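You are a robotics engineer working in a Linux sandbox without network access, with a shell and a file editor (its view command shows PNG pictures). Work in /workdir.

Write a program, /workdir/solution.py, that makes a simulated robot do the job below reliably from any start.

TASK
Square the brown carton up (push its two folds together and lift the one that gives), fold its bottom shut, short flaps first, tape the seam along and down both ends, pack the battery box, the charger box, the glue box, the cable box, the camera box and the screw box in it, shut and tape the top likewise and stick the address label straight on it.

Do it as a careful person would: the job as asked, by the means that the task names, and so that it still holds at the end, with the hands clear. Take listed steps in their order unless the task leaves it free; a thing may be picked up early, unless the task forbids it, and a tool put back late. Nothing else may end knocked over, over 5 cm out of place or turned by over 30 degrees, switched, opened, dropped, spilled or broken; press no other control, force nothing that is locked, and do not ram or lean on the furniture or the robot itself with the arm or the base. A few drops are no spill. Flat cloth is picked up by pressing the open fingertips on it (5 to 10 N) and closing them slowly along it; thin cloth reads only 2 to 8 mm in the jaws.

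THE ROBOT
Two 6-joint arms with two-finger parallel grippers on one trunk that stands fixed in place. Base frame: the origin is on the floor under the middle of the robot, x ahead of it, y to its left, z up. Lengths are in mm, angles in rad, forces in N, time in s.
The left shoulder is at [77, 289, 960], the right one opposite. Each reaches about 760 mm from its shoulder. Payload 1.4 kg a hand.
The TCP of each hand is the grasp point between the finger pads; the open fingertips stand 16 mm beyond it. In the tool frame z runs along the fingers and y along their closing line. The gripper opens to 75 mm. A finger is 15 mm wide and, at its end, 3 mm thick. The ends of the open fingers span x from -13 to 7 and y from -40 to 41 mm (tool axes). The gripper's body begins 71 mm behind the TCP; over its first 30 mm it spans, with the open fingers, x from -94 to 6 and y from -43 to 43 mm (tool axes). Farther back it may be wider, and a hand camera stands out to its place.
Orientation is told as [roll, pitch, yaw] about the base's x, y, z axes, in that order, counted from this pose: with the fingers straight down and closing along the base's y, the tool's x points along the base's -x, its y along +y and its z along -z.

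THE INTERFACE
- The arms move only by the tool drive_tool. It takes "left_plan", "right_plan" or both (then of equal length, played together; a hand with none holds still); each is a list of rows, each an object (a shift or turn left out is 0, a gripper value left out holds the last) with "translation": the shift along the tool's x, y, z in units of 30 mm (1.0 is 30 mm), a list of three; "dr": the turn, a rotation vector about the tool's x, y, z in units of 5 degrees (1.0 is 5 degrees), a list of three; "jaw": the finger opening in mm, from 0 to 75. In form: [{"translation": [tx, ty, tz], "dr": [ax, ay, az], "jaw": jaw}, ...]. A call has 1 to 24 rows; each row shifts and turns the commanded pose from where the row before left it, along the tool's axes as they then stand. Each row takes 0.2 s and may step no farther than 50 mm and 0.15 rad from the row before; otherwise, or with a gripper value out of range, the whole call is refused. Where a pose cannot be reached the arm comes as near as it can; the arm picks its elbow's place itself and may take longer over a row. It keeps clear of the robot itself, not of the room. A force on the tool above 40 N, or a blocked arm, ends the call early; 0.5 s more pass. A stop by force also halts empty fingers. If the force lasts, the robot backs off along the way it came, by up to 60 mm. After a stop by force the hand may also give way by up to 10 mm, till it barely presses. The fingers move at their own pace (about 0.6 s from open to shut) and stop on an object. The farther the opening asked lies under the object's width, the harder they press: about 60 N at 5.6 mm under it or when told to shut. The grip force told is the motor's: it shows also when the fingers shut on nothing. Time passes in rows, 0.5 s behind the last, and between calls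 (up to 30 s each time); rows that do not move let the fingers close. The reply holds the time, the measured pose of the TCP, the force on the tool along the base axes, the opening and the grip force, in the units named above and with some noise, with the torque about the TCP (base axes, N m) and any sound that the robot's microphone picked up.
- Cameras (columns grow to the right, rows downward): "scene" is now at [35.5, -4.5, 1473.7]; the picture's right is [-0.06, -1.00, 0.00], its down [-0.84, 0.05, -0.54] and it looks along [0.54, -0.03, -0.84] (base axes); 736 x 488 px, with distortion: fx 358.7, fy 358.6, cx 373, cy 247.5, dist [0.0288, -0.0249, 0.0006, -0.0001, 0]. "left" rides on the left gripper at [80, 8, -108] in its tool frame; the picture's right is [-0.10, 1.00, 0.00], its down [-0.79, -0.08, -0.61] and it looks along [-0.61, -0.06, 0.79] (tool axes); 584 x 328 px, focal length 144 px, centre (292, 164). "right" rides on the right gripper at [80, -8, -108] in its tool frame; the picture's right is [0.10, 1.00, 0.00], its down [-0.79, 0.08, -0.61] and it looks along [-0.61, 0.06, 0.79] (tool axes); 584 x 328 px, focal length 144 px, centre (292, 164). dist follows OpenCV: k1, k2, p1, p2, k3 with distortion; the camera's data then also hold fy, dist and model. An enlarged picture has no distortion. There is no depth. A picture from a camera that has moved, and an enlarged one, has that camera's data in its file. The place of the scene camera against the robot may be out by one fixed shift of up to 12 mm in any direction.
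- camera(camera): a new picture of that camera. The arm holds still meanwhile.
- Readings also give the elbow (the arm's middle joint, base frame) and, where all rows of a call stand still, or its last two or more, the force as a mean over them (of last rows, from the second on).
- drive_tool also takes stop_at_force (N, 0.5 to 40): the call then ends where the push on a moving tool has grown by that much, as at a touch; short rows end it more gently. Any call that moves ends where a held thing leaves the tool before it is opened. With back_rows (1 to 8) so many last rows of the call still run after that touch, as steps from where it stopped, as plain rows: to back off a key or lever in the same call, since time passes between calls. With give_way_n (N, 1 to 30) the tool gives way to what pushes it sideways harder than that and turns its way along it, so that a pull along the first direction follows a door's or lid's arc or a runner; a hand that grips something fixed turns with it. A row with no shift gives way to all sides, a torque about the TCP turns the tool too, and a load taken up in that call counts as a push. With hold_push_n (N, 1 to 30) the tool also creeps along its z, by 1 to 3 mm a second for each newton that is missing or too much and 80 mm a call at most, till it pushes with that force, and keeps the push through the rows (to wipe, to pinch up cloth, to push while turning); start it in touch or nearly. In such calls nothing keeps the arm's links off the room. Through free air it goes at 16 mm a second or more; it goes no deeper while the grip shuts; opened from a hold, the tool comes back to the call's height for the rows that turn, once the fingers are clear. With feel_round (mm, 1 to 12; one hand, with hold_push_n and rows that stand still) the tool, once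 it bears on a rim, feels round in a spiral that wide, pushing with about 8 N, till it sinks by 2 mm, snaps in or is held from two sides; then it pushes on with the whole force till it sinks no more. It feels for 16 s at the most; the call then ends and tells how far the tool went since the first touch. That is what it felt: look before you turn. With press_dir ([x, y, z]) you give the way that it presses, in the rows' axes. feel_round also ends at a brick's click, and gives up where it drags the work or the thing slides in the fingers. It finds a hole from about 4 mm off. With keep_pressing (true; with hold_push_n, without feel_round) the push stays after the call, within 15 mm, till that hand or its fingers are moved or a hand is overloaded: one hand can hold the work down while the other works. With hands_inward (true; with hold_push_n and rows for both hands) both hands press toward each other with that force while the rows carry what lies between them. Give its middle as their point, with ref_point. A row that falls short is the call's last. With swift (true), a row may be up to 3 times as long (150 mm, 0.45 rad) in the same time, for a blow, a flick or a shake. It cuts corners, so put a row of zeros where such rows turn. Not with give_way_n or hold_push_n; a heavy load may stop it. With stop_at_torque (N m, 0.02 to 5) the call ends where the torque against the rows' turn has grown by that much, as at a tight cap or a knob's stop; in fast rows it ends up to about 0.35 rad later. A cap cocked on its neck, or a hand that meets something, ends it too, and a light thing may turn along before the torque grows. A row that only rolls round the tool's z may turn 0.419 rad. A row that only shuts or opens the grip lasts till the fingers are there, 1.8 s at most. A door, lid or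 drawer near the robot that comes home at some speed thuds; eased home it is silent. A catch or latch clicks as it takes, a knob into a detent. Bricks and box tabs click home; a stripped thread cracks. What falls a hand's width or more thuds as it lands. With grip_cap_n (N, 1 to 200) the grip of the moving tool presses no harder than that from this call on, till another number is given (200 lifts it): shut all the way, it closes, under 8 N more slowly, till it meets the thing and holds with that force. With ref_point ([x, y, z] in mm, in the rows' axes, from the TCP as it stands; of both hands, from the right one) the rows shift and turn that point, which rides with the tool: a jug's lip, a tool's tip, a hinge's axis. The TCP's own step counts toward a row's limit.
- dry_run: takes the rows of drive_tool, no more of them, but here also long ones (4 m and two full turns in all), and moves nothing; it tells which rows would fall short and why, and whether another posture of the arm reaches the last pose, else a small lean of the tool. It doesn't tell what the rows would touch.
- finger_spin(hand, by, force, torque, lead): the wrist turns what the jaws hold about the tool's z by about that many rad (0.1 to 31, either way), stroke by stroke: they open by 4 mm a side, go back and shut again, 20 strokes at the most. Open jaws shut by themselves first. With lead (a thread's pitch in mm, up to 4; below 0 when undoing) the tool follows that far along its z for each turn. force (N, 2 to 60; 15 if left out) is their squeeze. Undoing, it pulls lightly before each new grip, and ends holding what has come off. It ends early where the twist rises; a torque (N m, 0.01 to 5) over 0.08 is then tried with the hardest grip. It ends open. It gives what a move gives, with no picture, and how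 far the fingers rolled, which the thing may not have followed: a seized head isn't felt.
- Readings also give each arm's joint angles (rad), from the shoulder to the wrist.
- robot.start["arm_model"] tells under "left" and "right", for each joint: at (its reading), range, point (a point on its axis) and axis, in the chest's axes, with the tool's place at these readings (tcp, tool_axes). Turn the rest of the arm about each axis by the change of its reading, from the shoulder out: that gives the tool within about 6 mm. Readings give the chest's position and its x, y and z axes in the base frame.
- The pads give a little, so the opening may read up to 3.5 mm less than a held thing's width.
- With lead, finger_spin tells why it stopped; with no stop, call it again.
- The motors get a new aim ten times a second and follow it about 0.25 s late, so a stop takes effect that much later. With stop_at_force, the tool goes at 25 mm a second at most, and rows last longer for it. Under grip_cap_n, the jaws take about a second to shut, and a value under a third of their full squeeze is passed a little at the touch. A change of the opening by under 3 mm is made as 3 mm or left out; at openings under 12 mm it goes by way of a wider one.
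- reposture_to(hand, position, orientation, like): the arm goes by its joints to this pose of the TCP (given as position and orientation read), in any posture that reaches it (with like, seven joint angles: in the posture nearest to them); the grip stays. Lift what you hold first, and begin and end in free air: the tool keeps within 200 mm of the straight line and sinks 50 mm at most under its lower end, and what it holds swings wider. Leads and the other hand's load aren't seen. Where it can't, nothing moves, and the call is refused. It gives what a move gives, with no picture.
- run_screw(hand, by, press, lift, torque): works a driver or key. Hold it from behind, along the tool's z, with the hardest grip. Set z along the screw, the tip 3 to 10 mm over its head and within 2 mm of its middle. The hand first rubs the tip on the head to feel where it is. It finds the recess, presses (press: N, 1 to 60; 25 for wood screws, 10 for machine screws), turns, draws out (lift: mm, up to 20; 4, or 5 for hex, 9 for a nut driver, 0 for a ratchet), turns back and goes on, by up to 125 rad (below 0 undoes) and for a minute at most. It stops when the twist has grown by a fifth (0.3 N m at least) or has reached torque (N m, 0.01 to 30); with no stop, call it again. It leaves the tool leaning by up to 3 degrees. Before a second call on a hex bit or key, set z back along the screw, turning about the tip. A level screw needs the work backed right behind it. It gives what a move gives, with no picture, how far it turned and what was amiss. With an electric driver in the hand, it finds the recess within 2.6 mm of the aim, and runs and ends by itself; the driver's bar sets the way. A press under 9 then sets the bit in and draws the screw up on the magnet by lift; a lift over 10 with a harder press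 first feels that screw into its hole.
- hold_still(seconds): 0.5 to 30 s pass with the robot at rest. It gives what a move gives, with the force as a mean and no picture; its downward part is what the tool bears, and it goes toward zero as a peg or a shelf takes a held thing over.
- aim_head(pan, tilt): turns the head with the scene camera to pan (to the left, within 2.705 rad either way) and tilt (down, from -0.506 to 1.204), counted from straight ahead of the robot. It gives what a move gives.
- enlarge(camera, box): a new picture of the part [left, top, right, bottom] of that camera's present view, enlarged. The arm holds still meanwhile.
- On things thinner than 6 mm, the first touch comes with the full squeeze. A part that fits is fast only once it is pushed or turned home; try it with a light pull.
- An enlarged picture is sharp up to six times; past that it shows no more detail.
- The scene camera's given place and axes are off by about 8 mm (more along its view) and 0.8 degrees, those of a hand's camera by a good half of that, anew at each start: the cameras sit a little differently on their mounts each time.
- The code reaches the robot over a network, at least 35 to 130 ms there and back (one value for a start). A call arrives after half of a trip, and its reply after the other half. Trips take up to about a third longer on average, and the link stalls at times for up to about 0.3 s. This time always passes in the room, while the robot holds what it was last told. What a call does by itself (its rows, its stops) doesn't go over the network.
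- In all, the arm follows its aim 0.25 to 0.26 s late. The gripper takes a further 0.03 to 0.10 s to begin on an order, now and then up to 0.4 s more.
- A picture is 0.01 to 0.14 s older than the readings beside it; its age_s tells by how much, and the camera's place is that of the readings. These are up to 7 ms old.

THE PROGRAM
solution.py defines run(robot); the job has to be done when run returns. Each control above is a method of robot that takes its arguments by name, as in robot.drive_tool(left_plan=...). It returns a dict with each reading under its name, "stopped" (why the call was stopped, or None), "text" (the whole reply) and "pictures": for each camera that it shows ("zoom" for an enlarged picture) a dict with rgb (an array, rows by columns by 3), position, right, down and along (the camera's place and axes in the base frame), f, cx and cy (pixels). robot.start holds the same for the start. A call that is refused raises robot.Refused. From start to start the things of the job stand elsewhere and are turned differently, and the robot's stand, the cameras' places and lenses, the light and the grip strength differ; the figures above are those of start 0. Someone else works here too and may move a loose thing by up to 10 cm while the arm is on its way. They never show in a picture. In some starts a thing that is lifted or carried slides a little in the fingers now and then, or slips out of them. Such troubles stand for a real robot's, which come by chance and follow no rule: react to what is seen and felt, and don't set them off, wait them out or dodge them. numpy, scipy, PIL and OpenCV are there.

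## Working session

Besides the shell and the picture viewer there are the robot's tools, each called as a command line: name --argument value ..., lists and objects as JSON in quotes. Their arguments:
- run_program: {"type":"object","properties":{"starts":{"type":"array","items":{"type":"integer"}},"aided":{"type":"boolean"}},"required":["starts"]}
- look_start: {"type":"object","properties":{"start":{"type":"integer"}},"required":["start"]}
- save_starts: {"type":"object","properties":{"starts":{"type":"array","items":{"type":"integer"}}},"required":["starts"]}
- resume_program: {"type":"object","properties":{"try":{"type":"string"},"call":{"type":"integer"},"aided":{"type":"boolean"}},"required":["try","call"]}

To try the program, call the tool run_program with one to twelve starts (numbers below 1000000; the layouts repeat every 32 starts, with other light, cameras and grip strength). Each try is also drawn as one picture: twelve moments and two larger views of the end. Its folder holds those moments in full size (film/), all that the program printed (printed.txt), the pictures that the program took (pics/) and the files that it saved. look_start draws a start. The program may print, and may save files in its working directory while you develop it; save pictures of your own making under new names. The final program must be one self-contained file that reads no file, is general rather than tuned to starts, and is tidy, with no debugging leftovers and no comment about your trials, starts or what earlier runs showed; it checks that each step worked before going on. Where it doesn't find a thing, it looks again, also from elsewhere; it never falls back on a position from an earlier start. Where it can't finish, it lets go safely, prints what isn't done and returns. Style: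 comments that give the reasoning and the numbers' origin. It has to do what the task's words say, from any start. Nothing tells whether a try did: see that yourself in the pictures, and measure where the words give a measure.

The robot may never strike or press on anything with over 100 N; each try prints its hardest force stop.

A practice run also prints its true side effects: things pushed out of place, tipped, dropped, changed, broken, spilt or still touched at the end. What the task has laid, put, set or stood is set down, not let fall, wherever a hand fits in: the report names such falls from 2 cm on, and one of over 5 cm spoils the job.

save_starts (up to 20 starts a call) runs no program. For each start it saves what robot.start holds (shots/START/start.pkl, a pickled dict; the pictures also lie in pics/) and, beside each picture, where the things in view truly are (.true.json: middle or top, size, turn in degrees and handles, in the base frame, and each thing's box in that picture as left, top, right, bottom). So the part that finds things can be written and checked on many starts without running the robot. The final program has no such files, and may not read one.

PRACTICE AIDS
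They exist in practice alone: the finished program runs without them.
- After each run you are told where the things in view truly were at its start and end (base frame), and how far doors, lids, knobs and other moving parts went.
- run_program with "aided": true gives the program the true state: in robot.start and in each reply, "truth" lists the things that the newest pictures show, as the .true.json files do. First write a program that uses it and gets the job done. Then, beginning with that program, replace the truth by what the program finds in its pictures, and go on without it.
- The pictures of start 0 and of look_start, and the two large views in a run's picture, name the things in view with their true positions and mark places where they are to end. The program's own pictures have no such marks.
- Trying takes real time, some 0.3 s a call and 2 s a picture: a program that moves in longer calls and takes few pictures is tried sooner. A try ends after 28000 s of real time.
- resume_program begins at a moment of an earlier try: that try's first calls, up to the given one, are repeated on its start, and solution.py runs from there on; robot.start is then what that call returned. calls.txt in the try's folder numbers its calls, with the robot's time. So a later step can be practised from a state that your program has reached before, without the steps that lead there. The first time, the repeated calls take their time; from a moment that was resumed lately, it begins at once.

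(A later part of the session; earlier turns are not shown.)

run_program --starts '[1050,1051,1052,1053,1054,1055,1056,1057,1058,1059]'

```text
start 1050: the program ran to its end; ended at 1367 s after 781 calls; force stops 1, the hardest at 40 N; side effects: none; picture: runs/123_start1050/film.png
truly, at the start (base frame, mm): battery box middle [256.0, 39.0, 749.0], turned 30.0 degrees; brown carton inside top [345.0, -155.0, 828.0], turned -90.0 degrees; charger box middle [313.0, 295.0, 757.0], turned 63.0 degrees; glue box middle [221.0, 191.0, 753.0], turned -89.0 degrees; cable box middle [287.0, 148.0, 752.0], turned 101.0 degrees; camera box middle [505.0, 207.0, 751.0], turned 126.0 degrees; screw box middle [414.0, 137.0, 750.0], turned -177.0 degrees; address label middle [565.0, 100.0, 815.0], turned -90.0 degrees; brown carton left bottom flap middle [300.0, -120.0, 749.0], turned to 0.0 degrees (shut 90.0, open 0.0); brown carton front bottom flap middle [296.0, -155.0, 742.0], turned to 0.0 degrees (shut 90.0, open 0.0); brown carton left wall middle [390.0, -120.0, 749.0], turned to 2.0 degrees (shut 90.0, open 0.0); brown carton back bottom flap middle [296.0, -325.0, 752.0], turned to 0.0 degrees (shut 90.0, open 0.0); brown carton left top flap middle [480.0, -120.0, 749.0], turned to 0.0 degrees (shut 90.0, open 0.0); brown carton back wall middle [390.0, -325.0, 752.0], turned to 178.0 degrees (shut 90.0, open 0.0); brown carton front top flap middle [484.0, -155.0, 742.0], turned to 0.0 degrees (shut 90.0, open 0.0); label feeder middle [591.0, 100.0, 777.0], turned -90.0 degrees
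truly, at the end (base frame, mm): brown carton middle [479.0, -59.0, 792.0], turned -49.0 degrees; address label middle [384.0, -150.0, 845.0], turned -139.0 degrees; red tape gun middle [391.0, -619.0, 769.0], turned -4.0 degrees
truly, parts that move: brown carton left bottom flap turns from 90 (shut) to 0 (open) degrees: 0 at the start, -0.7 to 159 on the way, 89.7 at the end; brown carton front bottom flap turns from 90 (shut) to 0 (open) degrees: 0 at the start, -0.1 to 90.4 on the way, 90 at the end; brown carton left wall turns from 90 (shut) to 0 (open) degrees: 2 at the start, 2 to 93 on the way, 89.4 at the end; brown carton back bottom flap turns from 90 (shut) to 0 (open) degrees: 0 at the start, 0 to 90.4 on the way, 90 at the end; brown carton left top flap turns from 90 (shut) to 0 (open) degrees: 0 at the start, -1.3 to 135.2 on the way, 89.9 at the end; brown carton back wall turns from 90 (shut) to 0 (open) degrees: 178 at the start, 45 to 178 on the way, 90.6 at the end; brown carton front top flap turns from 90 (shut) to 0 (open) degrees: 0 at the start, 0 to 90.3 on the way, 90.2 at the end; brown carton back top flap turns from 90 (shut) to 0 (open) degrees: 0 at the start, 0 to 90.3 on the way, 90.1 at the end
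pack the glue box: a move was cut short (stopped in row 3 (left hand): the force on the tool passed its limit at 40 N (the readings are from after the stop); the commanded pose is now the measured one)
The parcel is packed, taped and labelled.

start 1051: the program ran to its end; ended at 1327 s after 750 calls; force stops 0; side effects: none; picture: runs/123_start1051/film.png
truly, at the start (base frame, mm): brown carton middle [404.0, -111.0, 742.0], turned -77.0 degrees; battery box middle [307.0, 143.0, 749.0], turned 89.0 degrees; brown carton inside top [360.0, -121.0, 828.0], turned -77.0 degrees; charger box middle [429.0, 88.0, 757.0], turned -25.0 degrees; glue box middle [388.0, 212.0, 753.0], turned 76.0 degrees; cable box middle [511.0, 286.0, 752.0], turned 159.0 degrees; camera box middle [324.0, 371.0, 751.0], turned 158.0 degrees; screw box middle [587.0, -36.0, 750.0], turned 19.0 degrees; address label middle [565.0, 150.0, 815.0], turned -90.0 degrees; brown carton left bottom flap middle [308.0, -97.0, 749.0], turned to 0.0 degrees (shut 90.0, open 0.0); brown carton front bottom flap middle [312.0, -132.0, 742.0], turned to 0.0 degrees (shut 90.0, open 0.0); brown carton left wall middle [396.0, -77.0, 749.0], turned to 2.0 degrees (shut 90.0, open 0.0); label feeder middle [591.0, 150.0, 777.0], turned -90.0 degrees; brown carton left top flap middle [483.0, -56.0, 749.0], turned to 0.0 degrees (shut 90.0, open 0.0); brown carton back bottom flap middle [351.0, -298.0, 752.0], turned to 0.0 degrees (shut 90.0, open 0.0); brown carton front top flap middle [495.0, -90.0, 742.0], turned to 0.0 degrees (shut 90.0, open 0.0)
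truly, at the end (base frame, mm): brown carton middle [483.0, -33.0, 792.0], turned -47.0 degrees; address label middle [393.0, -131.0, 845.0], turned -137.0 degrees; red tape gun middle [440.0, -615.0, 769.0], turned -5.0 degrees
truly, parts that move: brown carton left bottom flap turns from 90 (shut) to 0 (open) degrees: 0 at the start, 0 to 156.5 on the way, 89.7 at the end; brown carton front bottom flap turns from 90 (shut) to 0 (open) degrees: 0 at the start, -0.1 to 90.4 on the way, 90 at the end; brown carton left wall turns from 90 (shut) to 0 (open) degrees: 2 at the start, 2 to 93.3 on the way, 91.8 at the end; brown carton left top flap turns from 90 (shut) to 0 (open) degrees: 0 at the start, 0 to 152.5 on the way, 90.2 at the end; brown carton back bottom flap turns from 90 (shut) to 0 (open) degrees: 0 at the start, 0 to 90.4 on the way, 90 at the end; brown carton front top flap turns from 90 (shut) to 0 (open) degrees: 0 at the start, 0 to 90.3 on the way, 90.2 at the end; brown carton back wall turns from 90 (shut) to 0 (open) degrees: 178 at the start, 45 to 178 on the way, 88.2 at the end; brown carton back top flap turns from 90 (shut) to 0 (open) degrees: 0 at the start, -0.4 to 90.3 on the way, 90.1 at the end
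make room: a move was cut short (stopped in row 5 (left hand): the held thing left the tool; the commanded pose is now the measured one)
the charger has slipped out
The parcel is packed, taped and labelled.

start 1052: the program ran to its end; ended at 1149 s after 652 calls; force stops 0; side effects: none; picture: runs/123_start1052/film.png
truly, at the start (base frame, mm): brown carton middle [440.0, -105.0, 742.0], turned -90.0 degrees; battery box middle [359.0, 137.0, 749.0], turned -175.0 degrees; brown carton inside top [395.0, -105.0, 828.0], turned -90.0 degrees; charger box middle [634.0, 0.0, 757.0], turned -127.0 degrees; glue box middle [317.0, 244.0, 753.0], turned 180.0 degrees; cable box middle [511.0, 201.0, 752.0], turned 155.0 degrees; camera box middle [464.0, 308.0, 751.0], turned 115.0 degrees; screw box middle [334.0, 314.0, 750.0], turned -146.0 degrees; address label middle [615.0, 150.0, 815.0], turned -90.0 degrees; brown carton left bottom flap middle [350.0, -70.0, 749.0], turned to 0.0 degrees (shut 90.0, open 0.0); brown carton front bottom flap middle [346.0, -105.0, 742.0], turned to 0.0 degrees (shut 90.0, open 0.0); brown carton left wall middle [440.0, -70.0, 749.0], turned to 2.0 degrees (shut 90.0, open 0.0); brown carton back bottom flap middle [346.0, -275.0, 752.0], turned to 0.0 degrees (shut 90.0, open 0.0); brown carton back wall middle [440.0, -275.0, 752.0], turned to 178.0 degrees (shut 90.0, open 0.0); brown carton left top flap middle [530.0, -70.0, 749.0], turned to 0.0 degrees (shut 90.0, open 0.0); brown carton front top flap middle [534.0, -105.0, 742.0], turned to 0.0 degrees (shut 90.0, open 0.0)
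truly, at the end (base frame, mm): brown carton middle [464.0, -48.0, 792.0], turned -89.0 degrees; battery box middle [369.0, -43.0, 756.0], turned 91.0 degrees; charger box middle [431.0, -44.0, 763.0], turned 93.0 degrees; cable box middle [373.0, -51.0, 777.0], turned 91.0 degrees; camera box middle [464.0, 308.0, 751.0], turned 115.0 degrees; screw box middle [334.0, 314.0, 750.0], turned -146.0 degrees; address label middle [615.0, 150.0, 815.0], turned -90.0 degrees; red tape gun middle [441.0, -564.0, 769.0], turned -9.0 degrees
truly, parts that move: brown carton left bottom flap turns from 90 (shut) to 0 (open) degrees: 0 at the start, -0.3 to 156.8 on the way, 90 at the end; brown carton front bottom flap turns from 90 (shut) to 0 (open) degrees: 0 at the start, -0.6 to 90.5 on the way, 90.2 at the end; brown carton left wall turns from 90 (shut) to 0 (open) degrees: 2 at the start, 2 to 93.1 on the way, 90.9 at the end; brown carton back bottom flap turns from 90 (shut) to 0 (open) degrees: 0 at the start, -1 to 90.5 on the way, 90.2 at the end; brown carton back wall turns from 90 (shut) to 0 (open) degrees: 178 at the start, 45 to 178 on the way, 89.1 at the end; brown carton left top flap turns from 90 (shut) to 0 (open) degrees: 0 at the start, 0 to 1.3 on the way, 0 at the end; brown carton front top flap turns from 90 (shut) to 0 (open) degrees: 0 at the start, -0.1 to 0.7 on the way, 0.4 at the end; brown carton back top flap turns from 90 (shut) to 0 (open) degrees: 0 at the start, -0.8 to 0.9 on the way, 0.9 at the end
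pack the camera box: the fingers did not close on the camera
pack the camera box: the camera could not be picked up
pack the camera box: the fingers did not close on the camera
pack the camera box: the fingers did not close on the camera
pack the camera box: the fingers did not close on the camera
pack the camera box: the fingers did not close on the camera
Not done: pack the camera box; pack the screw box; fold the top flaps; tape the top; stick the label on

start 1053: the program ran to its end; ended at 1473 s after 818 calls; force stops 0; side effects: none; picture: runs/123_start1053/film.png
truly, at the start (base frame, mm): battery box middle [277.0, 181.0, 749.0], turned 154.0 degrees; brown carton inside top [405.0, -115.0, 828.0], turned -126.0 degrees; charger box middle [266.0, 331.0, 757.0], turned 54.0 degrees; glue box middle [481.0, 118.0, 753.0], turned -2.0 degrees; cable box middle [423.0, 299.0, 752.0], turned -15.0 degrees; camera box middle [430.0, 206.0, 751.0], turned -176.0 degrees; screw box middle [323.0, 86.0, 750.0], turned -94.0 degrees; address label middle [596.0, 83.0, 815.0], turned -84.0 degrees; brown carton back bottom flap middle [266.0, -224.0, 752.0], turned to 0.0 degrees (shut 90.0, open 0.0); brown carton front bottom flap middle [366.0, -86.0, 742.0], turned to 0.0 degrees (shut 90.0, open 0.0); brown carton left bottom flap middle [389.0, -60.0, 749.0], turned to 0.0 degrees (shut 90.0, open 0.0); brown carton right bottom flap middle [249.0, -255.0, 745.0], turned to -0.0 degrees (shut 90.0, open 0.0); brown carton back wall middle [342.0, -279.0, 752.0], turned to 178.0 degrees (shut 90.0, open 0.0); brown carton left wall middle [462.0, -113.0, 749.0], turned to 2.0 degrees (shut 90.0, open 0.0); label feeder middle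 [622.0, 86.0, 777.0], turned -84.0 degrees; brown carton back top flap middle [418.0, -334.0, 752.0], turned to 0.0 degrees (shut 90.0, open 0.0)
truly, at the end (base frame, mm): brown carton middle [498.0, -59.0, 792.0], turned -46.0 degrees; address label middle [404.0, -153.0, 845.0], turned -133.0 degrees; red tape gun middle [477.0, -614.0, 769.0], turned 6.0 degrees
truly, parts that move: brown carton back bottom flap turns from 90 (shut) to 0 (open) degrees: 0 at the start, 0 to 90.5 on the way, 90 at the end; brown carton front bottom flap turns from 90 (shut) to 0 (open) degrees: 0 at the start, -0.1 to 90.5 on the way, 90 at the end; brown carton left bottom flap turns from 90 (shut) to 0 (open) degrees: 0 at the start, -0.1 to 163.9 on the way, 89.7 at the end; brown carton right bottom flap turns from 90 (shut) to 0 (open) degrees: -0 at the start, -0 to 152.4 on the way, 89.7 at the end; brown carton back wall turns from 90 (shut) to 0 (open) degrees: 178 at the start, 45 to 178 on the way, 92 at the end; brown carton left wall turns from 90 (shut) to 0 (open) degrees: 2 at the start, 2 to 93 on the way, 88 at the end; brown carton back top flap turns from 90 (shut) to 0 (open) degrees: 0 at the start, 0 to 90.3 on the way, 90.1 at the end; brown carton front top flap turns from 90 (shut) to 0 (open) degrees: 0 at the start, -0.3 to 90.3 on the way, 90.2 at the end
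tape the bottom: the tape does not run along the seam and down both ends
The parcel is packed, taped and labelled.

start 1054: the program ran to its end; ended at 1260 s after 712 calls; force stops 0; side effects: none; picture: runs/123_start1054/film.png
truly, at the start (base frame, mm): battery box middle [304.0, 70.0, 749.0], turned 155.0 degrees; brown carton inside top [345.0, -105.0, 828.0], turned -90.0 degrees; charger box middle [273.0, 309.0, 757.0], turned 111.0 degrees; glue box middle [516.0, 278.0, 753.0], turned 138.0 degrees; cable box middle [560.0, -31.0, 752.0], turned 93.0 degrees; camera box middle [395.0, 165.0, 751.0], turned 3.0 degrees; screw box middle [375.0, 315.0, 750.0], turned -161.0 degrees; address label middle [565.0, 150.0, 815.0], turned -90.0 degrees; brown carton left bottom flap middle [300.0, -70.0, 749.0], turned to 0.0 degrees (shut 90.0, open 0.0); brown carton front bottom flap middle [296.0, -105.0, 742.0], turned to 0.0 degrees (shut 90.0, open 0.0); brown carton left wall middle [390.0, -70.0, 749.0], turned to 2.0 degrees (shut 90.0, open 0.0); brown carton back bottom flap middle [296.0, -275.0, 752.0], turned to 0.0 degrees (shut 90.0, open 0.0); brown carton left top flap middle [480.0, -70.0, 749.0], turned to 0.0 degrees (shut 90.0, open 0.0); brown carton back wall middle [390.0, -275.0, 752.0], turned to 178.0 degrees (shut 90.0, open 0.0); brown carton front top flap middle [484.0, -105.0, 742.0], turned to 0.0 degrees (shut 90.0, open 0.0); brown carton back top flap middle [484.0, -275.0, 752.0], turned to 0.0 degrees (shut 90.0, open 0.0)
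truly, at the end (base frame, mm): brown carton middle [501.0, -45.0, 792.0], turned -45.0 degrees; address label middle [412.0, -143.0, 845.0], turned -135.0 degrees; red tape gun middle [398.0, -569.0, 769.0], turned -4.0 degrees
truly, parts that move: brown carton left bottom flap turns from 90 (shut) to 0 (open) degrees: 0 at the start, 0 to 155.9 on the way, 89.7 at the end; brown carton front bottom flap turns from 90 (shut) to 0 (open) degrees: 0 at the start, -0.1 to 90.6 on the way, 90 at the end; brown carton left wall turns from 90 (shut) to 0 (open) degrees: 2 at the start, 2 to 92.8 on the way, 90 at the end; brown carton back bottom flap turns from 90 (shut) to 0 (open) degrees: 0 at the start, 0 to 90.6 on the way, 90 at the end; brown carton left top flap turns from 90 (shut) to 0 (open) degrees: 0 at the start, 0 to 154.2 on the way, 91.2 at the end; brown carton back wall turns from 90 (shut) to 0 (open) degrees: 178 at the start, 45 to 178 on the way, 90 at the end; brown carton front top flap turns from 90 (shut) to 0 (open) degrees: 0 at the start, -0.5 to 90.4 on the way, 90.3 at the end; brown carton back top flap turns from 90 (shut) to 0 (open) degrees: 0 at the start, 0 to 90.4 on the way, 90.2 at the end
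The parcel is packed, taped and labelled.

start 1055: the program ran to its end; ended at 1382 s after 822 calls; force stops 0; side effects: none; picture: runs/123_start1055/film.png
truly, at the start (base frame, mm): brown carton middle [416.0, -159.0, 742.0], turned -84.0 degrees; battery box middle [328.0, 129.0, 749.0], turned -31.0 degrees; brown carton inside top [372.0, -164.0, 828.0], turned -84.0 degrees; charger box middle [671.0, 227.0, 757.0], turned -136.0 degrees; glue box middle [369.0, 299.0, 753.0], turned -85.0 degrees; cable box middle [423.0, 5.0, 752.0], turned 3.0 degrees; camera box middle [554.0, 219.0, 751.0], turned 177.0 degrees; screw box middle [463.0, 128.0, 750.0], turned -125.0 degrees; address label middle [615.0, 100.0, 815.0], turned -90.0 degrees; brown carton left bottom flap middle [323.0, -133.0, 749.0], turned to 0.0 degrees (shut 90.0, open 0.0); brown carton front bottom flap middle [323.0, -169.0, 742.0], turned to 0.0 degrees (shut 90.0, open 0.0); brown carton left wall middle [413.0, -124.0, 749.0], turned to 2.0 degrees (shut 90.0, open 0.0); brown carton left top flap middle [502.0, -115.0, 749.0], turned to 0.0 degrees (shut 90.0, open 0.0); brown carton back bottom flap middle [340.0, -338.0, 752.0], turned to 0.0 degrees (shut 90.0, open 0.0); brown carton front top flap middle [510.0, -150.0, 742.0], turned to 0.0 degrees (shut 90.0, open 0.0); label feeder middle [641.0, 100.0, 777.0], turned -90.0 degrees
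truly, at the end (base frame, mm): brown carton middle [514.0, -52.0, 792.0], turned -49.0 degrees; address label middle [416.0, -147.0, 845.0], turned -137.0 degrees; red tape gun middle [484.0, -567.0, 769.0], turned 12.0 degrees
truly, parts that move: brown carton left bottom flap turns from 90 (shut) to 0 (open) degrees: 0 at the start, 0 to 154.7 on the way, 89.7 at the end; brown carton front bottom flap turns from 90 (shut) to 0 (open) degrees: 0 at the start, -1.6 to 90.5 on the way, 90 at the end; brown carton left wall turns from 90 (shut) to 0 (open) degrees: 2 at the start, 2 to 92.9 on the way, 89.5 at the end; brown carton left top flap turns from 90 (shut) to 0 (open) degrees: 0 at the start, 0 to 153.2 on the way, 90.5 at the end; brown carton back bottom flap turns from 90 (shut) to 0 (open) degrees: 0 at the start, -1.8 to 90.5 on the way, 90 at the end; brown carton front top flap turns from 90 (shut) to 0 (open) degrees: 0 at the start, -0.1 to 90.3 on the way, 90.2 at the end; brown carton back wall turns from 90 (shut) to 0 (open) degrees: 178 at the start, 45 to 178 on the way, 90.5 at the end; brown carton back top flap turns from 90 (shut) to 0 (open) degrees: 0 at the start, -1.1 to 90.3 on the way, 90.1 at the end
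tape the bottom: a move was cut short (stopped in row 5 (right hand): the held thing left the tool; the commanded pose is now the measured one)
the gun has slipped out
The parcel is packed, taped and labelled.

start 1056: the program ran to its end; ended at 1403 s after 805 calls; force stops 0; side effects: none; picture: runs/123_start1056/film.png
truly, at the start (base frame, mm): brown carton middle [501.0, -134.0, 742.0], turned -102.0 degrees; battery box middle [346.0, 21.0, 749.0], turned -77.0 degrees; brown carton inside top [457.0, -125.0, 828.0], turned -102.0 degrees; charger box middle [384.0, 131.0, 757.0], turned -24.0 degrees; glue box middle [626.0, 223.0, 753.0], turned -175.0 degrees; cable box middle [577.0, 56.0, 752.0], turned -111.0 degrees; camera box middle [453.0, 259.0, 751.0], turned 21.0 degrees; screw box middle [490.0, 66.0, 750.0], turned -156.0 degrees; address label middle [674.0, 63.0, 815.0], turned -78.0 degrees; brown carton front bottom flap middle [409.0, -115.0, 742.0], turned to 0.0 degrees (shut 90.0, open 0.0); brown carton left bottom flap middle [420.0, -82.0, 749.0], turned to 0.0 degrees (shut 90.0, open 0.0); brown carton back bottom flap middle [375.0, -282.0, 752.0], turned to 0.0 degrees (shut 90.0, open 0.0); brown carton right bottom flap middle [372.0, -317.0, 745.0], turned to -0.0 degrees (shut 90.0, open 0.0); brown carton left wall middle [508.0, -100.0, 749.0], turned to 2.0 degrees (shut 90.0, open 0.0); brown carton back wall middle [467.0, -300.0, 752.0], turned to 178.0 degrees (shut 90.0, open 0.0); brown carton left top flap middle [596.0, -118.0, 749.0], turned to 0.0 degrees (shut 90.0, open 0.0)
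truly, at the end (base frame, mm): brown carton middle [477.0, -53.0, 792.0], turned -44.0 degrees; address label middle [392.0, -156.0, 845.0], turned -133.0 degrees
truly, parts that move: brown carton front bottom flap turns from 90 (shut) to 0 (open) degrees: 0 at the start, -0.1 to 90.5 on the way, 90 at the end; brown carton left bottom flap turns from 90 (shut) to 0 (open) degrees: 0 at the start, -1.1 to 157.9 on the way, 89.7 at the end; brown carton back bottom flap turns from 90 (shut) to 0 (open) degrees: 0 at the start, 0 to 90.5 on the way, 90 at the end; brown carton right bottom flap turns from 90 (shut) to 0 (open) degrees: -0 at the start, -0 to 152.2 on the way, 89.7 at the end; brown carton left wall turns from 90 (shut) to 0 (open) degrees: 2 at the start, 2 to 93 on the way, 88.4 at the end; brown carton back wall turns from 90 (shut) to 0 (open) degrees: 178 at the start, 45 to 178 on the way, 91.6 at the end; brown carton left top flap turns from 90 (shut) to 0 (open) degrees: 0 at the start, 0 to 158.6 on the way, 93.7 at the end; brown carton front top flap turns from 90 (shut) to 0 (open) degrees: 0 at the start, -0.2 to 90.4 on the way, 90.3 at the end
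The parcel is packed, taped and labelled.

start 1057: the program ran to its end; ended at 1223 s after 723 calls; force stops 0; side effects: none; picture: runs/123_start1057/film.png
truly, at the start (base frame, mm): brown carton middle [491.0, -140.0, 742.0], turned -61.0 degrees; battery box middle [402.0, 78.0, 749.0], turned 52.0 degrees; brown carton inside top [452.0, -162.0, 828.0], turned -61.0 degrees; charger box middle [456.0, 178.0, 757.0], turned 19.0 degrees; glue box middle [615.0, 361.0, 753.0], turned -123.0 degrees; cable box middle [556.0, 81.0, 752.0], turned 32.0 degrees; camera box middle [611.0, 178.0, 751.0], turned -4.0 degrees; screw box middle [400.0, 266.0, 750.0], turned 7.0 degrees; address label middle [737.0, 103.0, 815.0], turned -84.0 degrees; brown carton left bottom flap middle [395.0, -153.0, 749.0], turned to 0.0 degrees (shut 90.0, open 0.0); brown carton front bottom flap middle [408.0, -185.0, 742.0], turned to 0.0 degrees (shut 90.0, open 0.0); brown carton left wall middle [474.0, -109.0, 749.0], turned to 2.0 degrees (shut 90.0, open 0.0); brown carton left top flap middle [553.0, -66.0, 749.0], turned to 0.0 degrees (shut 90.0, open 0.0); brown carton front top flap middle [573.0, -95.0, 742.0], turned to 0.0 degrees (shut 90.0, open 0.0); brown carton back bottom flap middle [490.0, -334.0, 752.0], turned to 0.0 degrees (shut 90.0, open 0.0)
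truly, at the end (base frame, mm): brown carton middle [502.0, -41.0, 792.0], turned -46.0 degrees; charger box middle [477.0, -65.0, 762.0], turned -46.0 degrees; camera box middle [471.0, -66.0, 790.0], turned -44.0 degrees; screw box middle [438.0, -102.0, 799.0], turned -46.0 degrees; address label middle [737.0, 103.0, 815.0], turned -84.0 degrees
truly, parts that move: brown carton left bottom flap turns from 90 (shut) to 0 (open) degrees: 0 at the start, -0.2 to 160.1 on the way, 89.8 at the end; brown carton front bottom flap turns from 90 (shut) to 0 (open) degrees: 0 at the start, -0.1 to 90.6 on the way, 90 at the end; brown carton left wall turns from 90 (shut) to 0 (open) degrees: 2 at the start, 2 to 93.8 on the way, 89.8 at the end; brown carton left top flap turns from 90 (shut) to 0 (open) degrees: 0 at the start, 0 to 158.9 on the way, 94 at the end; brown carton front top flap turns from 90 (shut) to 0 (open) degrees: 0 at the start, -1.3 to 90.5 on the way, 53.2 at the end; brown carton back bottom flap turns from 90 (shut) to 0 (open) degrees: 0 at the start, 0 to 90.6 on the way, 90 at the end; brown carton back wall turns from 90 (shut) to 0 (open) degrees: 178 at the start, 45 to 178 on the way, 90.2 at the end; brown carton back top flap turns from 90 (shut) to 0 (open) degrees: 0 at the start, -0.3 to 90.5 on the way, 53.3 at the end
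square the carton up: the right hand cannot reach [ 502. -462.  783.]
tape the top: a move was cut short (stopped in row 5 (right hand): the held thing left the tool; the commanded pose is now the measured one)
the gun has slipped out
tape the top: a move was cut short (stopped in row 24 (right hand): the held thing left the tool; the commanded pose is now the measured one)
the gun has slipped out
tape the top: the gun lies out of reach
tape the top: the gun lies out of reach
tape the top: the gun lies out of reach
tape the top: the gun lies out of reach
put the tape gun back: the gun lies out of reach
put the tape gun back: the gun lies out of reach
put the tape gun back: the gun lies out of reach
put the tape gun back: the gun lies out of reach
put the tape gun back: the gun lies out of reach
put the tape gun back: the gun lies out of reach
Not done: tape the top; stick the label on; put the tape gun back

start 1058: the program ran to its end; ended at 1420 s after 805 calls; force stops 0; side effects: none; picture: runs/123_start1058/film.png
truly, at the start (base frame, mm): brown carton middle [475.0, -125.0, 742.0], turned -66.0 degrees; battery box middle [432.0, 261.0, 749.0], turned 111.0 degrees; brown carton inside top [435.0, -143.0, 828.0], turned -66.0 degrees; charger box middle [516.0, 243.0, 757.0], turned 87.0 degrees; glue box middle [568.0, 404.0, 753.0], turned 29.0 degrees; cable box middle [544.0, 83.0, 752.0], turned 165.0 degrees; camera box middle [444.0, 128.0, 751.0], turned -150.0 degrees; screw box middle [595.0, 165.0, 750.0], turned -164.0 degrees; address label middle [755.0, 221.0, 815.0], turned -92.0 degrees; brown carton left bottom flap middle [379.0, -129.0, 749.0], turned to 0.0 degrees (shut 90.0, open 0.0); brown carton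 front bottom flap middle [390.0, -163.0, 742.0], turned to 0.0 degrees (shut 90.0, open 0.0); brown carton left wall middle [461.0, -93.0, 749.0], turned to 2.0 degrees (shut 90.0, open 0.0); brown carton left top flap middle [544.0, -57.0, 749.0], turned to 0.0 degrees (shut 90.0, open 0.0); brown carton back bottom flap middle [458.0, -319.0, 752.0], turned to 0.0 degrees (shut 90.0, open 0.0); brown carton back wall middle [544.0, -281.0, 752.0], turned to 178.0 degrees (shut 90.0, open 0.0)
truly, at the end (base frame, mm): brown carton middle [493.0, -40.0, 792.0], turned -45.0 degrees; address label middle [408.0, -138.0, 845.0], turned -134.0 degrees
truly, parts that move: brown carton left bottom flap turns from 90 (shut) to 0 (open) degrees: 0 at the start, -0.2 to 156.5 on the way, 89.7 at the end; brown carton front bottom flap turns from 90 (shut) to 0 (open) degrees: 0 at the start, -1.5 to 90.5 on the way, 90 at the end; brown carton left wall turns from 90 (shut) to 0 (open) degrees: 2 at the start, 2 to 93.9 on the way, 90 at the end; brown carton left top flap turns from 90 (shut) to 0 (open) degrees: 0 at the start, -0.3 to 158.6 on the way, 93.9 at the end; brown carton back bottom flap turns from 90 (shut) to 0 (open) degrees: 0 at the start, -1.8 to 90.5 on the way, 90 at the end; brown carton back wall turns from 90 (shut) to 0 (open) degrees: 178 at the start, 45 to 178 on the way, 90 at the end; brown carton front top flap turns from 90 (shut) to 0 (open) degrees: 0 at the start, -0.4 to 90.5 on the way, 90.4 at the end; brown carton back top flap turns from 90 (shut) to 0 (open) degrees: 0 at the start, 0 to 90.5 on the way, 90.4 at the end
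stick the label on: the label has stayed on its feeder
stick the label on: the label has stayed on its feeder
stick the label on: the label has stayed on its feeder
The parcel is packed, taped and labelled.

start 1059: the program ran to its end; ended at 1439 s after 807 calls; force stops 0; side effects: none; picture: runs/123_start1059/film.png
truly, at the start (base frame, mm): brown carton middle [395.0, -235.0, 742.0], turned -99.0 degrees; battery box middle [333.0, 6.0, 749.0], turned 125.0 degrees; brown carton inside top [351.0, -228.0, 828.0], turned -99.0 degrees; charger box middle [369.0, 258.0, 757.0], turned -5.0 degrees; glue box middle [356.0, 138.0, 753.0], turned 102.0 degrees; cable box middle [473.0, -13.0, 752.0], turned 27.0 degrees; camera box middle [446.0, 67.0, 751.0], turned 4.0 degrees; screw box middle [578.0, 196.0, 750.0], turned 90.0 degrees; address label middle [645.0, 44.0, 815.0], turned -113.0 degrees; brown carton left bottom flap middle [312.0, -186.0, 749.0], turned to 0.0 degrees (shut 90.0, open 0.0); brown carton front bottom flap middle [303.0, -220.0, 742.0], turned to 0.0 degrees (shut 90.0, open 0.0); brown carton left wall middle [401.0, -201.0, 749.0], turned to 2.0 degrees (shut 90.0, open 0.0); brown carton left top flap middle [490.0, -216.0, 749.0], turned to 0.0 degrees (shut 90.0, open 0.0); brown carton back bottom flap middle [275.0, -388.0, 752.0], turned to 0.0 degrees (shut 90.0, open 0.0); brown carton front top flap middle [488.0, -251.0, 742.0], turned to 0.0 degrees (shut 90.0, open 0.0); brown carton back wall middle [368.0, -403.0, 752.0], turned to 178.0 degrees (shut 90.0, open 0.0)
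truly, at the end (base frame, mm): brown carton middle [505.0, -39.0, 792.0], turned -47.0 degrees; address label middle [420.0, -138.0, 845.0], turned -138.0 degrees; red tape gun middle [463.0, -661.0, 769.0], turned 10.0 degrees
truly, parts that move: brown carton left bottom flap turns from 90 (shut) to 0 (open) degrees: 0 at the start, -0.6 to 154.3 on the way, 89.7 at the end; brown carton front bottom flap turns from 90 (shut) to 0 (open) degrees: 0 at the start, -0.3 to 90.5 on the way, 90 at the end; brown carton left wall turns from 90 (shut) to 0 (open) degrees: 2 at the start, 2 to 93 on the way, 89.8 at the end; brown carton left top flap turns from 90 (shut) to 0 (open) degrees: 0 at the start, -0.3 to 153.5 on the way, 90.6 at the end; brown carton back bottom flap turns from 90 (shut) to 0 (open) degrees: 0 at the start, 0 to 90.5 on the way, 90 at the end; brown carton front top flap turns from 90 (shut) to 0 (open) degrees: 0 at the start, -0.3 to 90.3 on the way, 90.3 at the end; brown carton back wall turns from 90 (shut) to 0 (open) degrees: 178 at the start, 45 to 178 on the way, 90.2 at the end; brown carton back top flap turns from 90 (shut) to 0 (open) degrees: 0 at the start, -0.5 to 90.3 on the way, 90.2 at the end
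square the carton up: the right fold did not give
The parcel is packed, taped and labelled.
```

```bash
cd /workdir && n=$(grep -n '===== pack the camera' runs/123_start1052/log.txt | cut -d: -f1) && sed -n "$n,+62p" runs/123_start1052/log.txt | cut -c1-190; sed -n 59,205p src/job.py
```

```text
[509  930] ===== pack the camera box
[509  930] > pack camera
[510  930]  FIT carton 0.99 [510] [382.7 -50.5   0.7  90.9  90.   90.   90.   90.    0.2   0.    0.1   1.4   3. ] | true 
[510  930]  > take camera
[511  934]   m17 l:[475 289 819] lag[-2 -1  3] P[0 0 0] w46 
[512  934]   FIT camera 0.43 [512] [461.5 302.4 -61.8] | true None
[512  934]   FIT camera 0.35 [512] [464.4 317.1 -42.9] | true None
[512  934]   FIT camera 0.43 [512] [461.  302.2 -64.5] | true None
[512  934]   FIT camera 0.33 [512] [467.5 314.2 -35.7] | true None
[512  934]   FIT camera 0.58 [512] [473.7 308.5 -73.4] | true None
[512  934]   FIT camera 0.28 [512] [468.9 316.4 -28.4] | true None
[512  934]   FIT camera 0.58 [512] [473.7 308.4 -75. ] | true None
[512  934]   FIT camera 0.26 [512] [464.8 312.9 -16.4] | true None
[512  934]   FIT camera 0.36 [512] [466.3 310.3 -90.6] | true None
[512  934]  > take camera
[513  936]   m3 l:[480 293 819] lag[-1 -2  3] P[0 0 0] w46 
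[514  936]   FIT camera 0.45 [514] [477.7 312.3 -67. ] | true None
[514  936]   FIT camera 0.42 [514] [464.5 306.3 -64.3] | true None
[514  936]   FIT camera 0.35 [514] [474.5 310.9 -77.3] | true None
[514  936]   FIT camera 0.41 [514] [465.  306.7 -60.9] | true None
[514  936]   FIT camera 0.21 [514] [463.  318.3 -94.3] | true None
[514  936]   FIT camera 0.44 [514] [466.5 314.1 -42.4] | true None
[514  936]   FIT camera 0.27 [514] [ 463.  312. -103.] | true None
[514  936]   FIT camera 0.40 [514] [465.4 313.6 -36.9] | true None
[514  936]   FIT camera 0.23 [514] [ 461.6  310.  -113. ] | true None
[515  937]   m2 l:[486 297 793] lag[-2 -2  2] P[0 0 0] w46 
[516  938]   m1 l:[481 296 791] lag[ 4 -1  4] P[0 0 0] w46 
[517  939]   m1 l:[484 297 795] lag[ 1 -1  0] P[0 0 0] w46 
[518  940]   m4 l:[488 297 769] lag[-3 -1 -2] P[0 0 0] w46 
[519  941]   m1 l:[482 294 766] lag[3 2 1] P[0 0 0] w46 
[520  943]   m1 l:[483 294 765] lag[2 1 2] P[0 0 0] w0 
[521  944]   m1 l:[483 294 765] lag[2 1 2] P[0 0 0] w0 
[522  945]   m1 l:[482 294 765] lag[3 1 2] P[0 0 0] w46 
[523  946]   m4 l:[485 294 820] lag[0 1 2] P[0 0 0] w46 
[523  946]   EXC take Failed('the fingers did not close on the camera')
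[523  946]  EXC pack Failed('the fingers did not close on the camera')
[523  946] > back_off
[524  948]  m3 l:[486 294 819] lag[-1  0  1] P[0 0 0] w46 r:[ 144 -536  979] lag[ 2 -2  3] P[0 0 0] w0 
[525  950]  m6 l:[482 300 889] lag[0 1 1] P[0 0 0] w46 
[526  950]  m1 r:[ 144 -536  979] lag[ 2 -2  2] P[0 0 0] w0 
[526  950] > pack camera
[527  955]  m19 l:[152 545 981] lag[-1 -3  3] P[0 0 0] w0 
[528  955]  FIT carton 0.99 [528] [382.8 -50.4   0.6  90.8  90.   90.   90.   90.    0.2   0.    0.1   1.4   3. ] | true 
[528  955]  > take camera
[529  958]   m13 l:[472 329 820] lag[-1  0  2] P[0 0 0] w46 
[530  958]   FIT camera 0.41 [530] [475.5 311.6 -65.4] | true None
[530  958]   FIT camera 0.37 [530] [473.4 310.5 -57.8] | true None
[530  958]   FIT camera 0.48 [530] [462.7 305.7 -71.4] | true None
[530  958]   FIT camera 0.42 [530] [469.4 306.3 -44.3] | true None
[530  958]   FIT camera 0.33 [530] [469.6 306.  -86.9] | true None
[530  958]   FIT camera 0.47 [530] [469.  305.9 -41.7] | true None
[530  958]   FIT camera 0.33 [530] [472.1 304.  -91.6] | true None
[530  958]   FIT camera 0.31 [530] [472.1 306.1 -28.2] | true None
[530  958]   FIT camera 0.30 [530] [475.6 302.7 -99.8] | true None
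[530  958]  > take camera
[531  964]   m24 l:[458 295 819] lag[10 -7  3] P[0 0 0] w46 
[532  965]   m2 l:[470 289 819] lag[-2 -1  3] P[0 0 0] w46 
[533  965]   FIT camera 0.39 [533] [472.2 322.6 -67.6] | true None
[533  965]   FIT camera 0.39 [533] [463.6 303.5 -63.5] | true None
[533  965]   FIT camera 0.40 [533] [473.5 308.1 -78.3] | true None
[533  965]   FIT camera 0.43 [533] [463.7 303.9 -59.6] | true None
[533  965]   FIT camera 0.29 [533] [468.9 308.2 -89.2] | true None
[533  965]   FIT camera 0.42 [533] [466.9 311.6 -41.4] | true None
    def holds(self, hand):
        """Whether the hand still has its load; a lost one is forgotten."""
        if hand in self.held and self.held[hand][0] != "label" and self.arms.width(hand) < 10:
            print(f"the {self.held[hand][0]} has slipped out")
            self.forget(hand)
        return hand in self.held

    def forget(self, hand):
        arm = self.arms.arm[hand]
        arm.load, arm.point, arm.carried = (0.0, np.zeros(3)), TIP, EMPTY
        self.held.pop(hand, None)

    def note_grip(self, hand, name, grasp):
        arm, held = self.arms.arm[hand], inverse(grasp)
        self.held[hand] = name, grasp
        self.scene.on_table.discard(name)
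        arm.carried = balls_of(name, held)
        if name == "gun":
            arm.load = GUN_WEIGHT, held[0] + held[1] @ GUN_BALANCE

    def best_grasp(self, name, grasps):
        blocks = self.scene.blocks(name)
        return best_of(grasps, lambda grasp: self.plan.grasp_room(name, self.world[name], grasp, blocks))

    def still_there(self, hand, name):
        """Whether the hand sees the thing under it; if not, someone has moved it and it is sought anew."""
        if self.scene.locate_under(hand, name):
            return True
        self.scene.rest(hand)
        self.scene.find(name)
        return False

    def take(self, name, grasp):
        """Pick a thing up. False if it has been moved, so that the grasp must be chosen anew."""
        arms, scene, hand = self.arms, self.scene, hand_for(name)
        planned, width = compose(frame_of(name, self.world[name]), grasp), width_in(name, grasp)
        jaw = best_of((width + 24, width + 14), lambda jaw: 2 * scene.room(hand, planned, scene.blocks(name), jaw=jaw))[0]
        scene.go(hand, shifted(planned, 55 * Z), jaw=min(jaw, 75))
        if not self.still_there(hand, name):
            return False
        pose = compose(frame_of(name, self.world[name]), grasp)
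        if np.any(np.array(apart(pose, planned)) > (12, 8)):
            return False
        arms.line(hand, shifted(pose, 28 * Z), step=15)
        arms.settle(hand, tries=3)
        arms.line(hand, pose, step=8)
        arms.settle(hand, within=3, tries=1)
        # The fingers centre the thing between them; any other miss stays in the grasp.
        miss = pose[1].T @ (arms.pose(hand)[0] - pose[0]) * (1, 0, 1)
        arms.grip(hand, 0, grip_cap_n=200 if name == "gun" else 40)
        if not 10 < arms.grip(hand, 0) < width + 8:
            arms.grip(hand, min(jaw, 75))
            arms.shift(hand, 55 * Z, step=15)
            self.plan.missed.append(pose)
            raise Failed(f"the fingers did not close on the {name}")
        self.note_grip(hand, name, squared(shifted(grasp, grasp[1] @ miss)))
        self.world[name] = self.world[name] + skew_of(grasp) * Z
        arms.shift(hand, 55 * Z, step=12)
        return self.holds(hand)

    def let_go(self, hand, opening):
        if not self.holds(hand):
            raise Failed("the load was lost on the way")
        self.forget(hand)
        self.arms.grip(hand, min(self.arms.width(hand) + opening, 75), grip_cap_n=200)

    def put(self, hand, place):
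        """The hand aims 2 mm too low, so that the load stands before the fingers open."""
        arms, scene, (name, grasp) = self.arms, self.scene, self.held[hand]
        pose = compose(frame_of(name, place), grasp)
        scene.go(hand, shifted(pose, 55 * Z))
        arms.line(hand, shifted(pose, 14 * Z), step=12)
        arms.settle(hand, within=2.5, tries=2)
        arms.line(hand, shifted(pose, -2 * Z), step=4)
        too_high = max(-arms.lag(hand)[2], 0)
        if name in BOXES and too_high > 15 and place is not self.world[name]:
            # The box has slid far in the fingers, or another one (18 mm high at least) has come to lie here. It goes
            # back to where it was taken: the hand is in the way of a look, and a load is not carried off the table.
            arms.shift(hand, 60 * Z, step=15)
            self.put(hand, self.world[name])
            scene.rest(hand)
            scene.moved_boxes()
            raise Failed(f"the {name} did not come down at its new place")
        self.let_go(hand, 16)
        self.world[name] = np.array(place[:3])
        scene.on_table.add(name)
        arms.shift(hand, (60 + too_high) * Z, step=15)
        scene.locate_under(hand, name)

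    def refind(self, name):
        """Seek a thing that is neither in a hand nor known to be on the table."""
        if name not in self.scene.on_table and not self.holds(hand_for(name)):
            self.scene.rest()
            self.scene.find(name)

    def draw_near(self, name, end, lean):
        """A fingertip presses on the box with 3 N and takes it along."""
        arms, scene, start = self.arms, self.scene, self.world[name]
        scene.go("left", drawing_pose(name, start, lean, 35), jaw=0)
        if not self.still_there("left", name) or distance(start, self.world[name]) > 30:
            return
        start = self.world[name]
        arms.line("left", drawing_pose(name, start, lean, 12), step=12)
        arms.settle("left", within=2, tries=3)
        arms.line("left", drawing_pose(name, start, lean), push=-3 * Z, step=4)
        arms.line("left", drawing_pose(name, end, lean), step=8)
        arms.shift("left", 35 * Z, push=0 * Z, step=9)
        self.world[name] = vec(*arms.spot("left")[:2], start[2])
        self.still_there("left", name)

    def park(self, name, may_wait=False):
        """Move a box or the gun out of the way of the work, if possible to where it can be taken upright. One that
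        may wait is not dragged through a narrow gap, where it could catch and topple."""
        hand = hand_for(name)
        for _ in range(6):
            self.refind(name)
            if self.holds(hand):
                return self.put(hand, self.plan.parking(*self.held[hand])[0])
            grasps, blocks = grasps_for(name), self.scene.obstacles(name)
            marks = [min(self.plan.grasp_room(name, self.world[name], grasp, blocks), 0.6) - 0.3 * (abs(skew_of(grasp)) > 10) for grasp in grasps]
            if name in BOXES and max(marks) < 0.35:
                end, lean, mark = self.plan.drawing(name)
                if may_wait and max(*marks, mark - 0.7) < 0:
                    return
                if mark > max(max(marks) + 0.5, -0.5):
                    self.draw_near(name, end, lean)
                    continue
            likely = [grasps[k] for k in np.argsort(np.negative(marks), kind="stable")[:4] if marks[k] > max(max(marks) - 0.25, -0.6)]
            if not likely:
                raise Failed(f"the {name} lies out of reach")
            self.take(name, best_of(likely, lambda grasp: 0.4 + self.plan.parking(name, squared(grasp))[1])[0])
        raise Failed(f"the {name} could not be picked up")

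    def fetch(self, name):
        """Take a box or the gun with the upright grasp that its use needs."""
        for _ in range(5):
            self.refind(name)
            if self.holds(hand_for(name)):
                return
            grasp, mark = self.best_grasp(name, grasps_for(name, upright=True))
            if mark < 0.1:
                self.park(name)
            else:
                self.take(name, grasp)
        raise Failed(f"the {name} could not be picked up")

    # ---- getting ready
```

```bash
cd /workdir && cat tmp/rf.py | head -30; grep -n 'FIT camera' runs/123_start1052/log.txt | head -8 | cut -c1-120; sed -n '/def locate(/,/def find(/p' src/scene.py; python3 -W ignore tmp/rf.py 123_start1052:512 123_start1052:514 123_start1052:530 123_start1052:533
```

```text
"""rf.py RUN:CALL ... : redo the recorded fits at those calls with the present code, and draw them"""
exec(open('/workdir/tmp/v2.py').read())
import glob
def rec(run):
    d=glob.glob(f'/workdir/runs/{run}*')[0];return d,pickle.load(open(d+'/rec.pkl','rb'))
def view_of(d,R,n):
    v=View.__new__(View);vars(v).update(R['views'][n]);f=sorted((x for x in glob.glob(f'{d}/pics/*.png') if '/000_' not in x),key=lambda x:int(x.split('/')[-1].split('_')[0]))[list(R['views']).index(n)]
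    v.rgb=cv2.imread(f)[:,:,::-1].astype(np.float32);v.balance(R['grey'][v.name]);return v
def drawfit(v,names,w,s=1):
    im=cv2.resize(v.rgb[:,:,::-1].astype(np.uint8),None,fx=s,fy=s,interpolation=cv2.INTER_CUBIC)
    for n in names:
        if n=='fingers' and v.name=='scene': continue
        sh=v.shape(n,w)
        for p in v.outline(sh,w)[1]:
            if np.isfinite(p).all() and abs(p).max()<5000: cv2.circle(im,(int(p[0]*s),int(p[1]*s)),1,(255,0,255),-1)
        for p in v.edges(sh,w,4)[2]: cv2.circle(im,(int(p[0]*s),int(p[1]*s)),1,(0,255,0),-1)
    return im
def tile(ims,cols=2,W=760):
    ims=[cv2.resize(im,(W,int(im.shape[0]*W/im.shape[1])),interpolation=cv2.INTER_AREA) for im in ims];ims+=[ims[0]*0]*(-len(ims)%cols);rows=[]
    for i in range(0,len(ims),cols):
        H=max(im.shape[0] for im in ims[i:i+cols]);rows.append(np.hstack([np.pad(im,((0,H-im.shape[0]),(0,0),(0,0))) for im in ims[i:i+cols]]))
    cv2.imwrite('/workdir/tmp/t.png',np.vstack(rows))
if __name__=='__main__':
    ims=[]
    for a in sys.argv[1:]:
        run,n=a.split(':');d,R=rec(run)
        _,w,vs,names,free,plays,share,after=[f for f in R['fits'] if f[0]==int(n)][0]
        V=[view_of(d,R,k) for k in vs];sh=fit(w,V,names,free,plays);print(a,names,'%.2f was %.2f'%(sh,share),[w[k] for k in free])
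        ims+=[drawfit(v,names,w,2) for v in V]
    tile(ims,2,640)
20:[  6    9]  FIT camera 0.93 [6] [461.3 292.1 -50.1] | true None
21:[  6    9]  FIT camera 0.74 [6] [467.7 295.3 -56.6] | true None
22:[  6    9]  FIT camera 0.93 [6] [461.3 292.1 -50.1] | true None
183:[134  215]  FIT camera 0.51 [134] [464.9 302.2 -64.2] | true None
253:[190  334]   FIT camera 0.51 [190] [464.9 302.2 -64.2] | true None
337:[264  486]    FIT camera 0.51 [264] [464.9 302.2 -64.2] | true None
463:[354  653]   FIT camera 0.51 [354] [464.9 302.2 -64.2] | true None
484:[369  683]   FIT camera 0.51 [369] [464.9 302.3 -64.2] | true None
    def locate(self, name, views, spread=(15, 15, 8), play=25, least=SEEN):
        """Correct a thing's state from these views. False, with the state as it was, if it is not there."""
        before = self.world[name]
        if fit(self.world, views, [name], {name: spread}, (play, 10, 4)) > least:
            return True
        self.world[name] = before
        return False

    def locate_under(self, hand, name):
        """The same with the camera of the hand above it, which hides some of it. Seen from afar, its turn may be
        well off; the gun's about its roll."""
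        view, before, pivot = self.look(hand), self.world[name], ROLL * (name == "gun")
        guesses = [vec(*(local(before, *pivot) - turn(Z, before[2] + turned) @ pivot)[:2], before[2] + turned)
                   for turned in (0, 10, -10, 20, -20, 30, -30, 40, -40)]
        found, share = self.best_match(name, guesses, view, (15, 15, 8), (15, 10, 4), 0.6)
        if share > GLIMPSED:
            self.world[name] = found
        return share > GLIMPSED

    def best_match(self, name, guesses, view, spread, plays, enough):
        """The state that fits best when begun from these guesses, the earlier ones first, and its share."""
        best = -1.0
        for guess in guesses:
            trial = {**self.world, name: guess}
            share = fit(trial, [view], [name], {name: spread}, plays)
            if share > best + 0.03:
                best, found = share, trial[name]
            if best > enough:
                break
        return found, best

    def seek(self, name, fresh=True):
        """Seek a flat thing on the whole table, if need be with the head turned elsewhere."""
        for aim in HEAD:
            fresh = fresh or aim != HEAD[0]
            if fresh:
                self.aim(*aim)
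            place, score = search(self.overview, self.world, name, (self.on_table | {"board"}) - {name})
            self.world[name] = np.r_[place, self.world[name][3:]]
            found = score > 0.3
            if found:
                view = self.look_closer(name) if fresh else self.overview
                if name in BOXES:
                    self.see_which_side_up(name, view)
                found = self.locate(name, [view], (25, 25, 12), 40)
            if found:
                break
        if aim != HEAD[0]:
            self.aim(*HEAD[0])
        self.on_table = self.on_table | {name} if found else self.on_table - {name}
        return found

    def see_which_side_up(self, name, view):
        """A box that has fallen or toppled may lie on its side. BOXES is given its size as it lies."""
        def share(size):
            BOXES[name] = size
            return self.best_match(name, [self.world[name]], view, (25, 25, 12), (40, 10, 4), 1)[1]

        height, width, length = sorted(BOXES[name])
        flat, on_its_side = (length, width, height), (length, height, width)
        BOXES[name] = on_its_side if share(on_its_side) > max(share(flat) + 0.15, 0.6) else flat

    def find(self, name, fresh=True):
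123_start1052:512 ['camera'] 1.00 was 0.43 [array([468.8, 305.9, -64.7])]
123_start1052:514 ['camera'] 1.00 was 0.45 [array([468.3, 308.2, -65.9])]
123_start1052:530 ['camera'] 0.98 was 0.41 [array([468.3, 308.3, -65.6])]
123_start1052:533 ['camera'] 1.00 was 0.39 [array([469.1, 306. , -66.4])]
```

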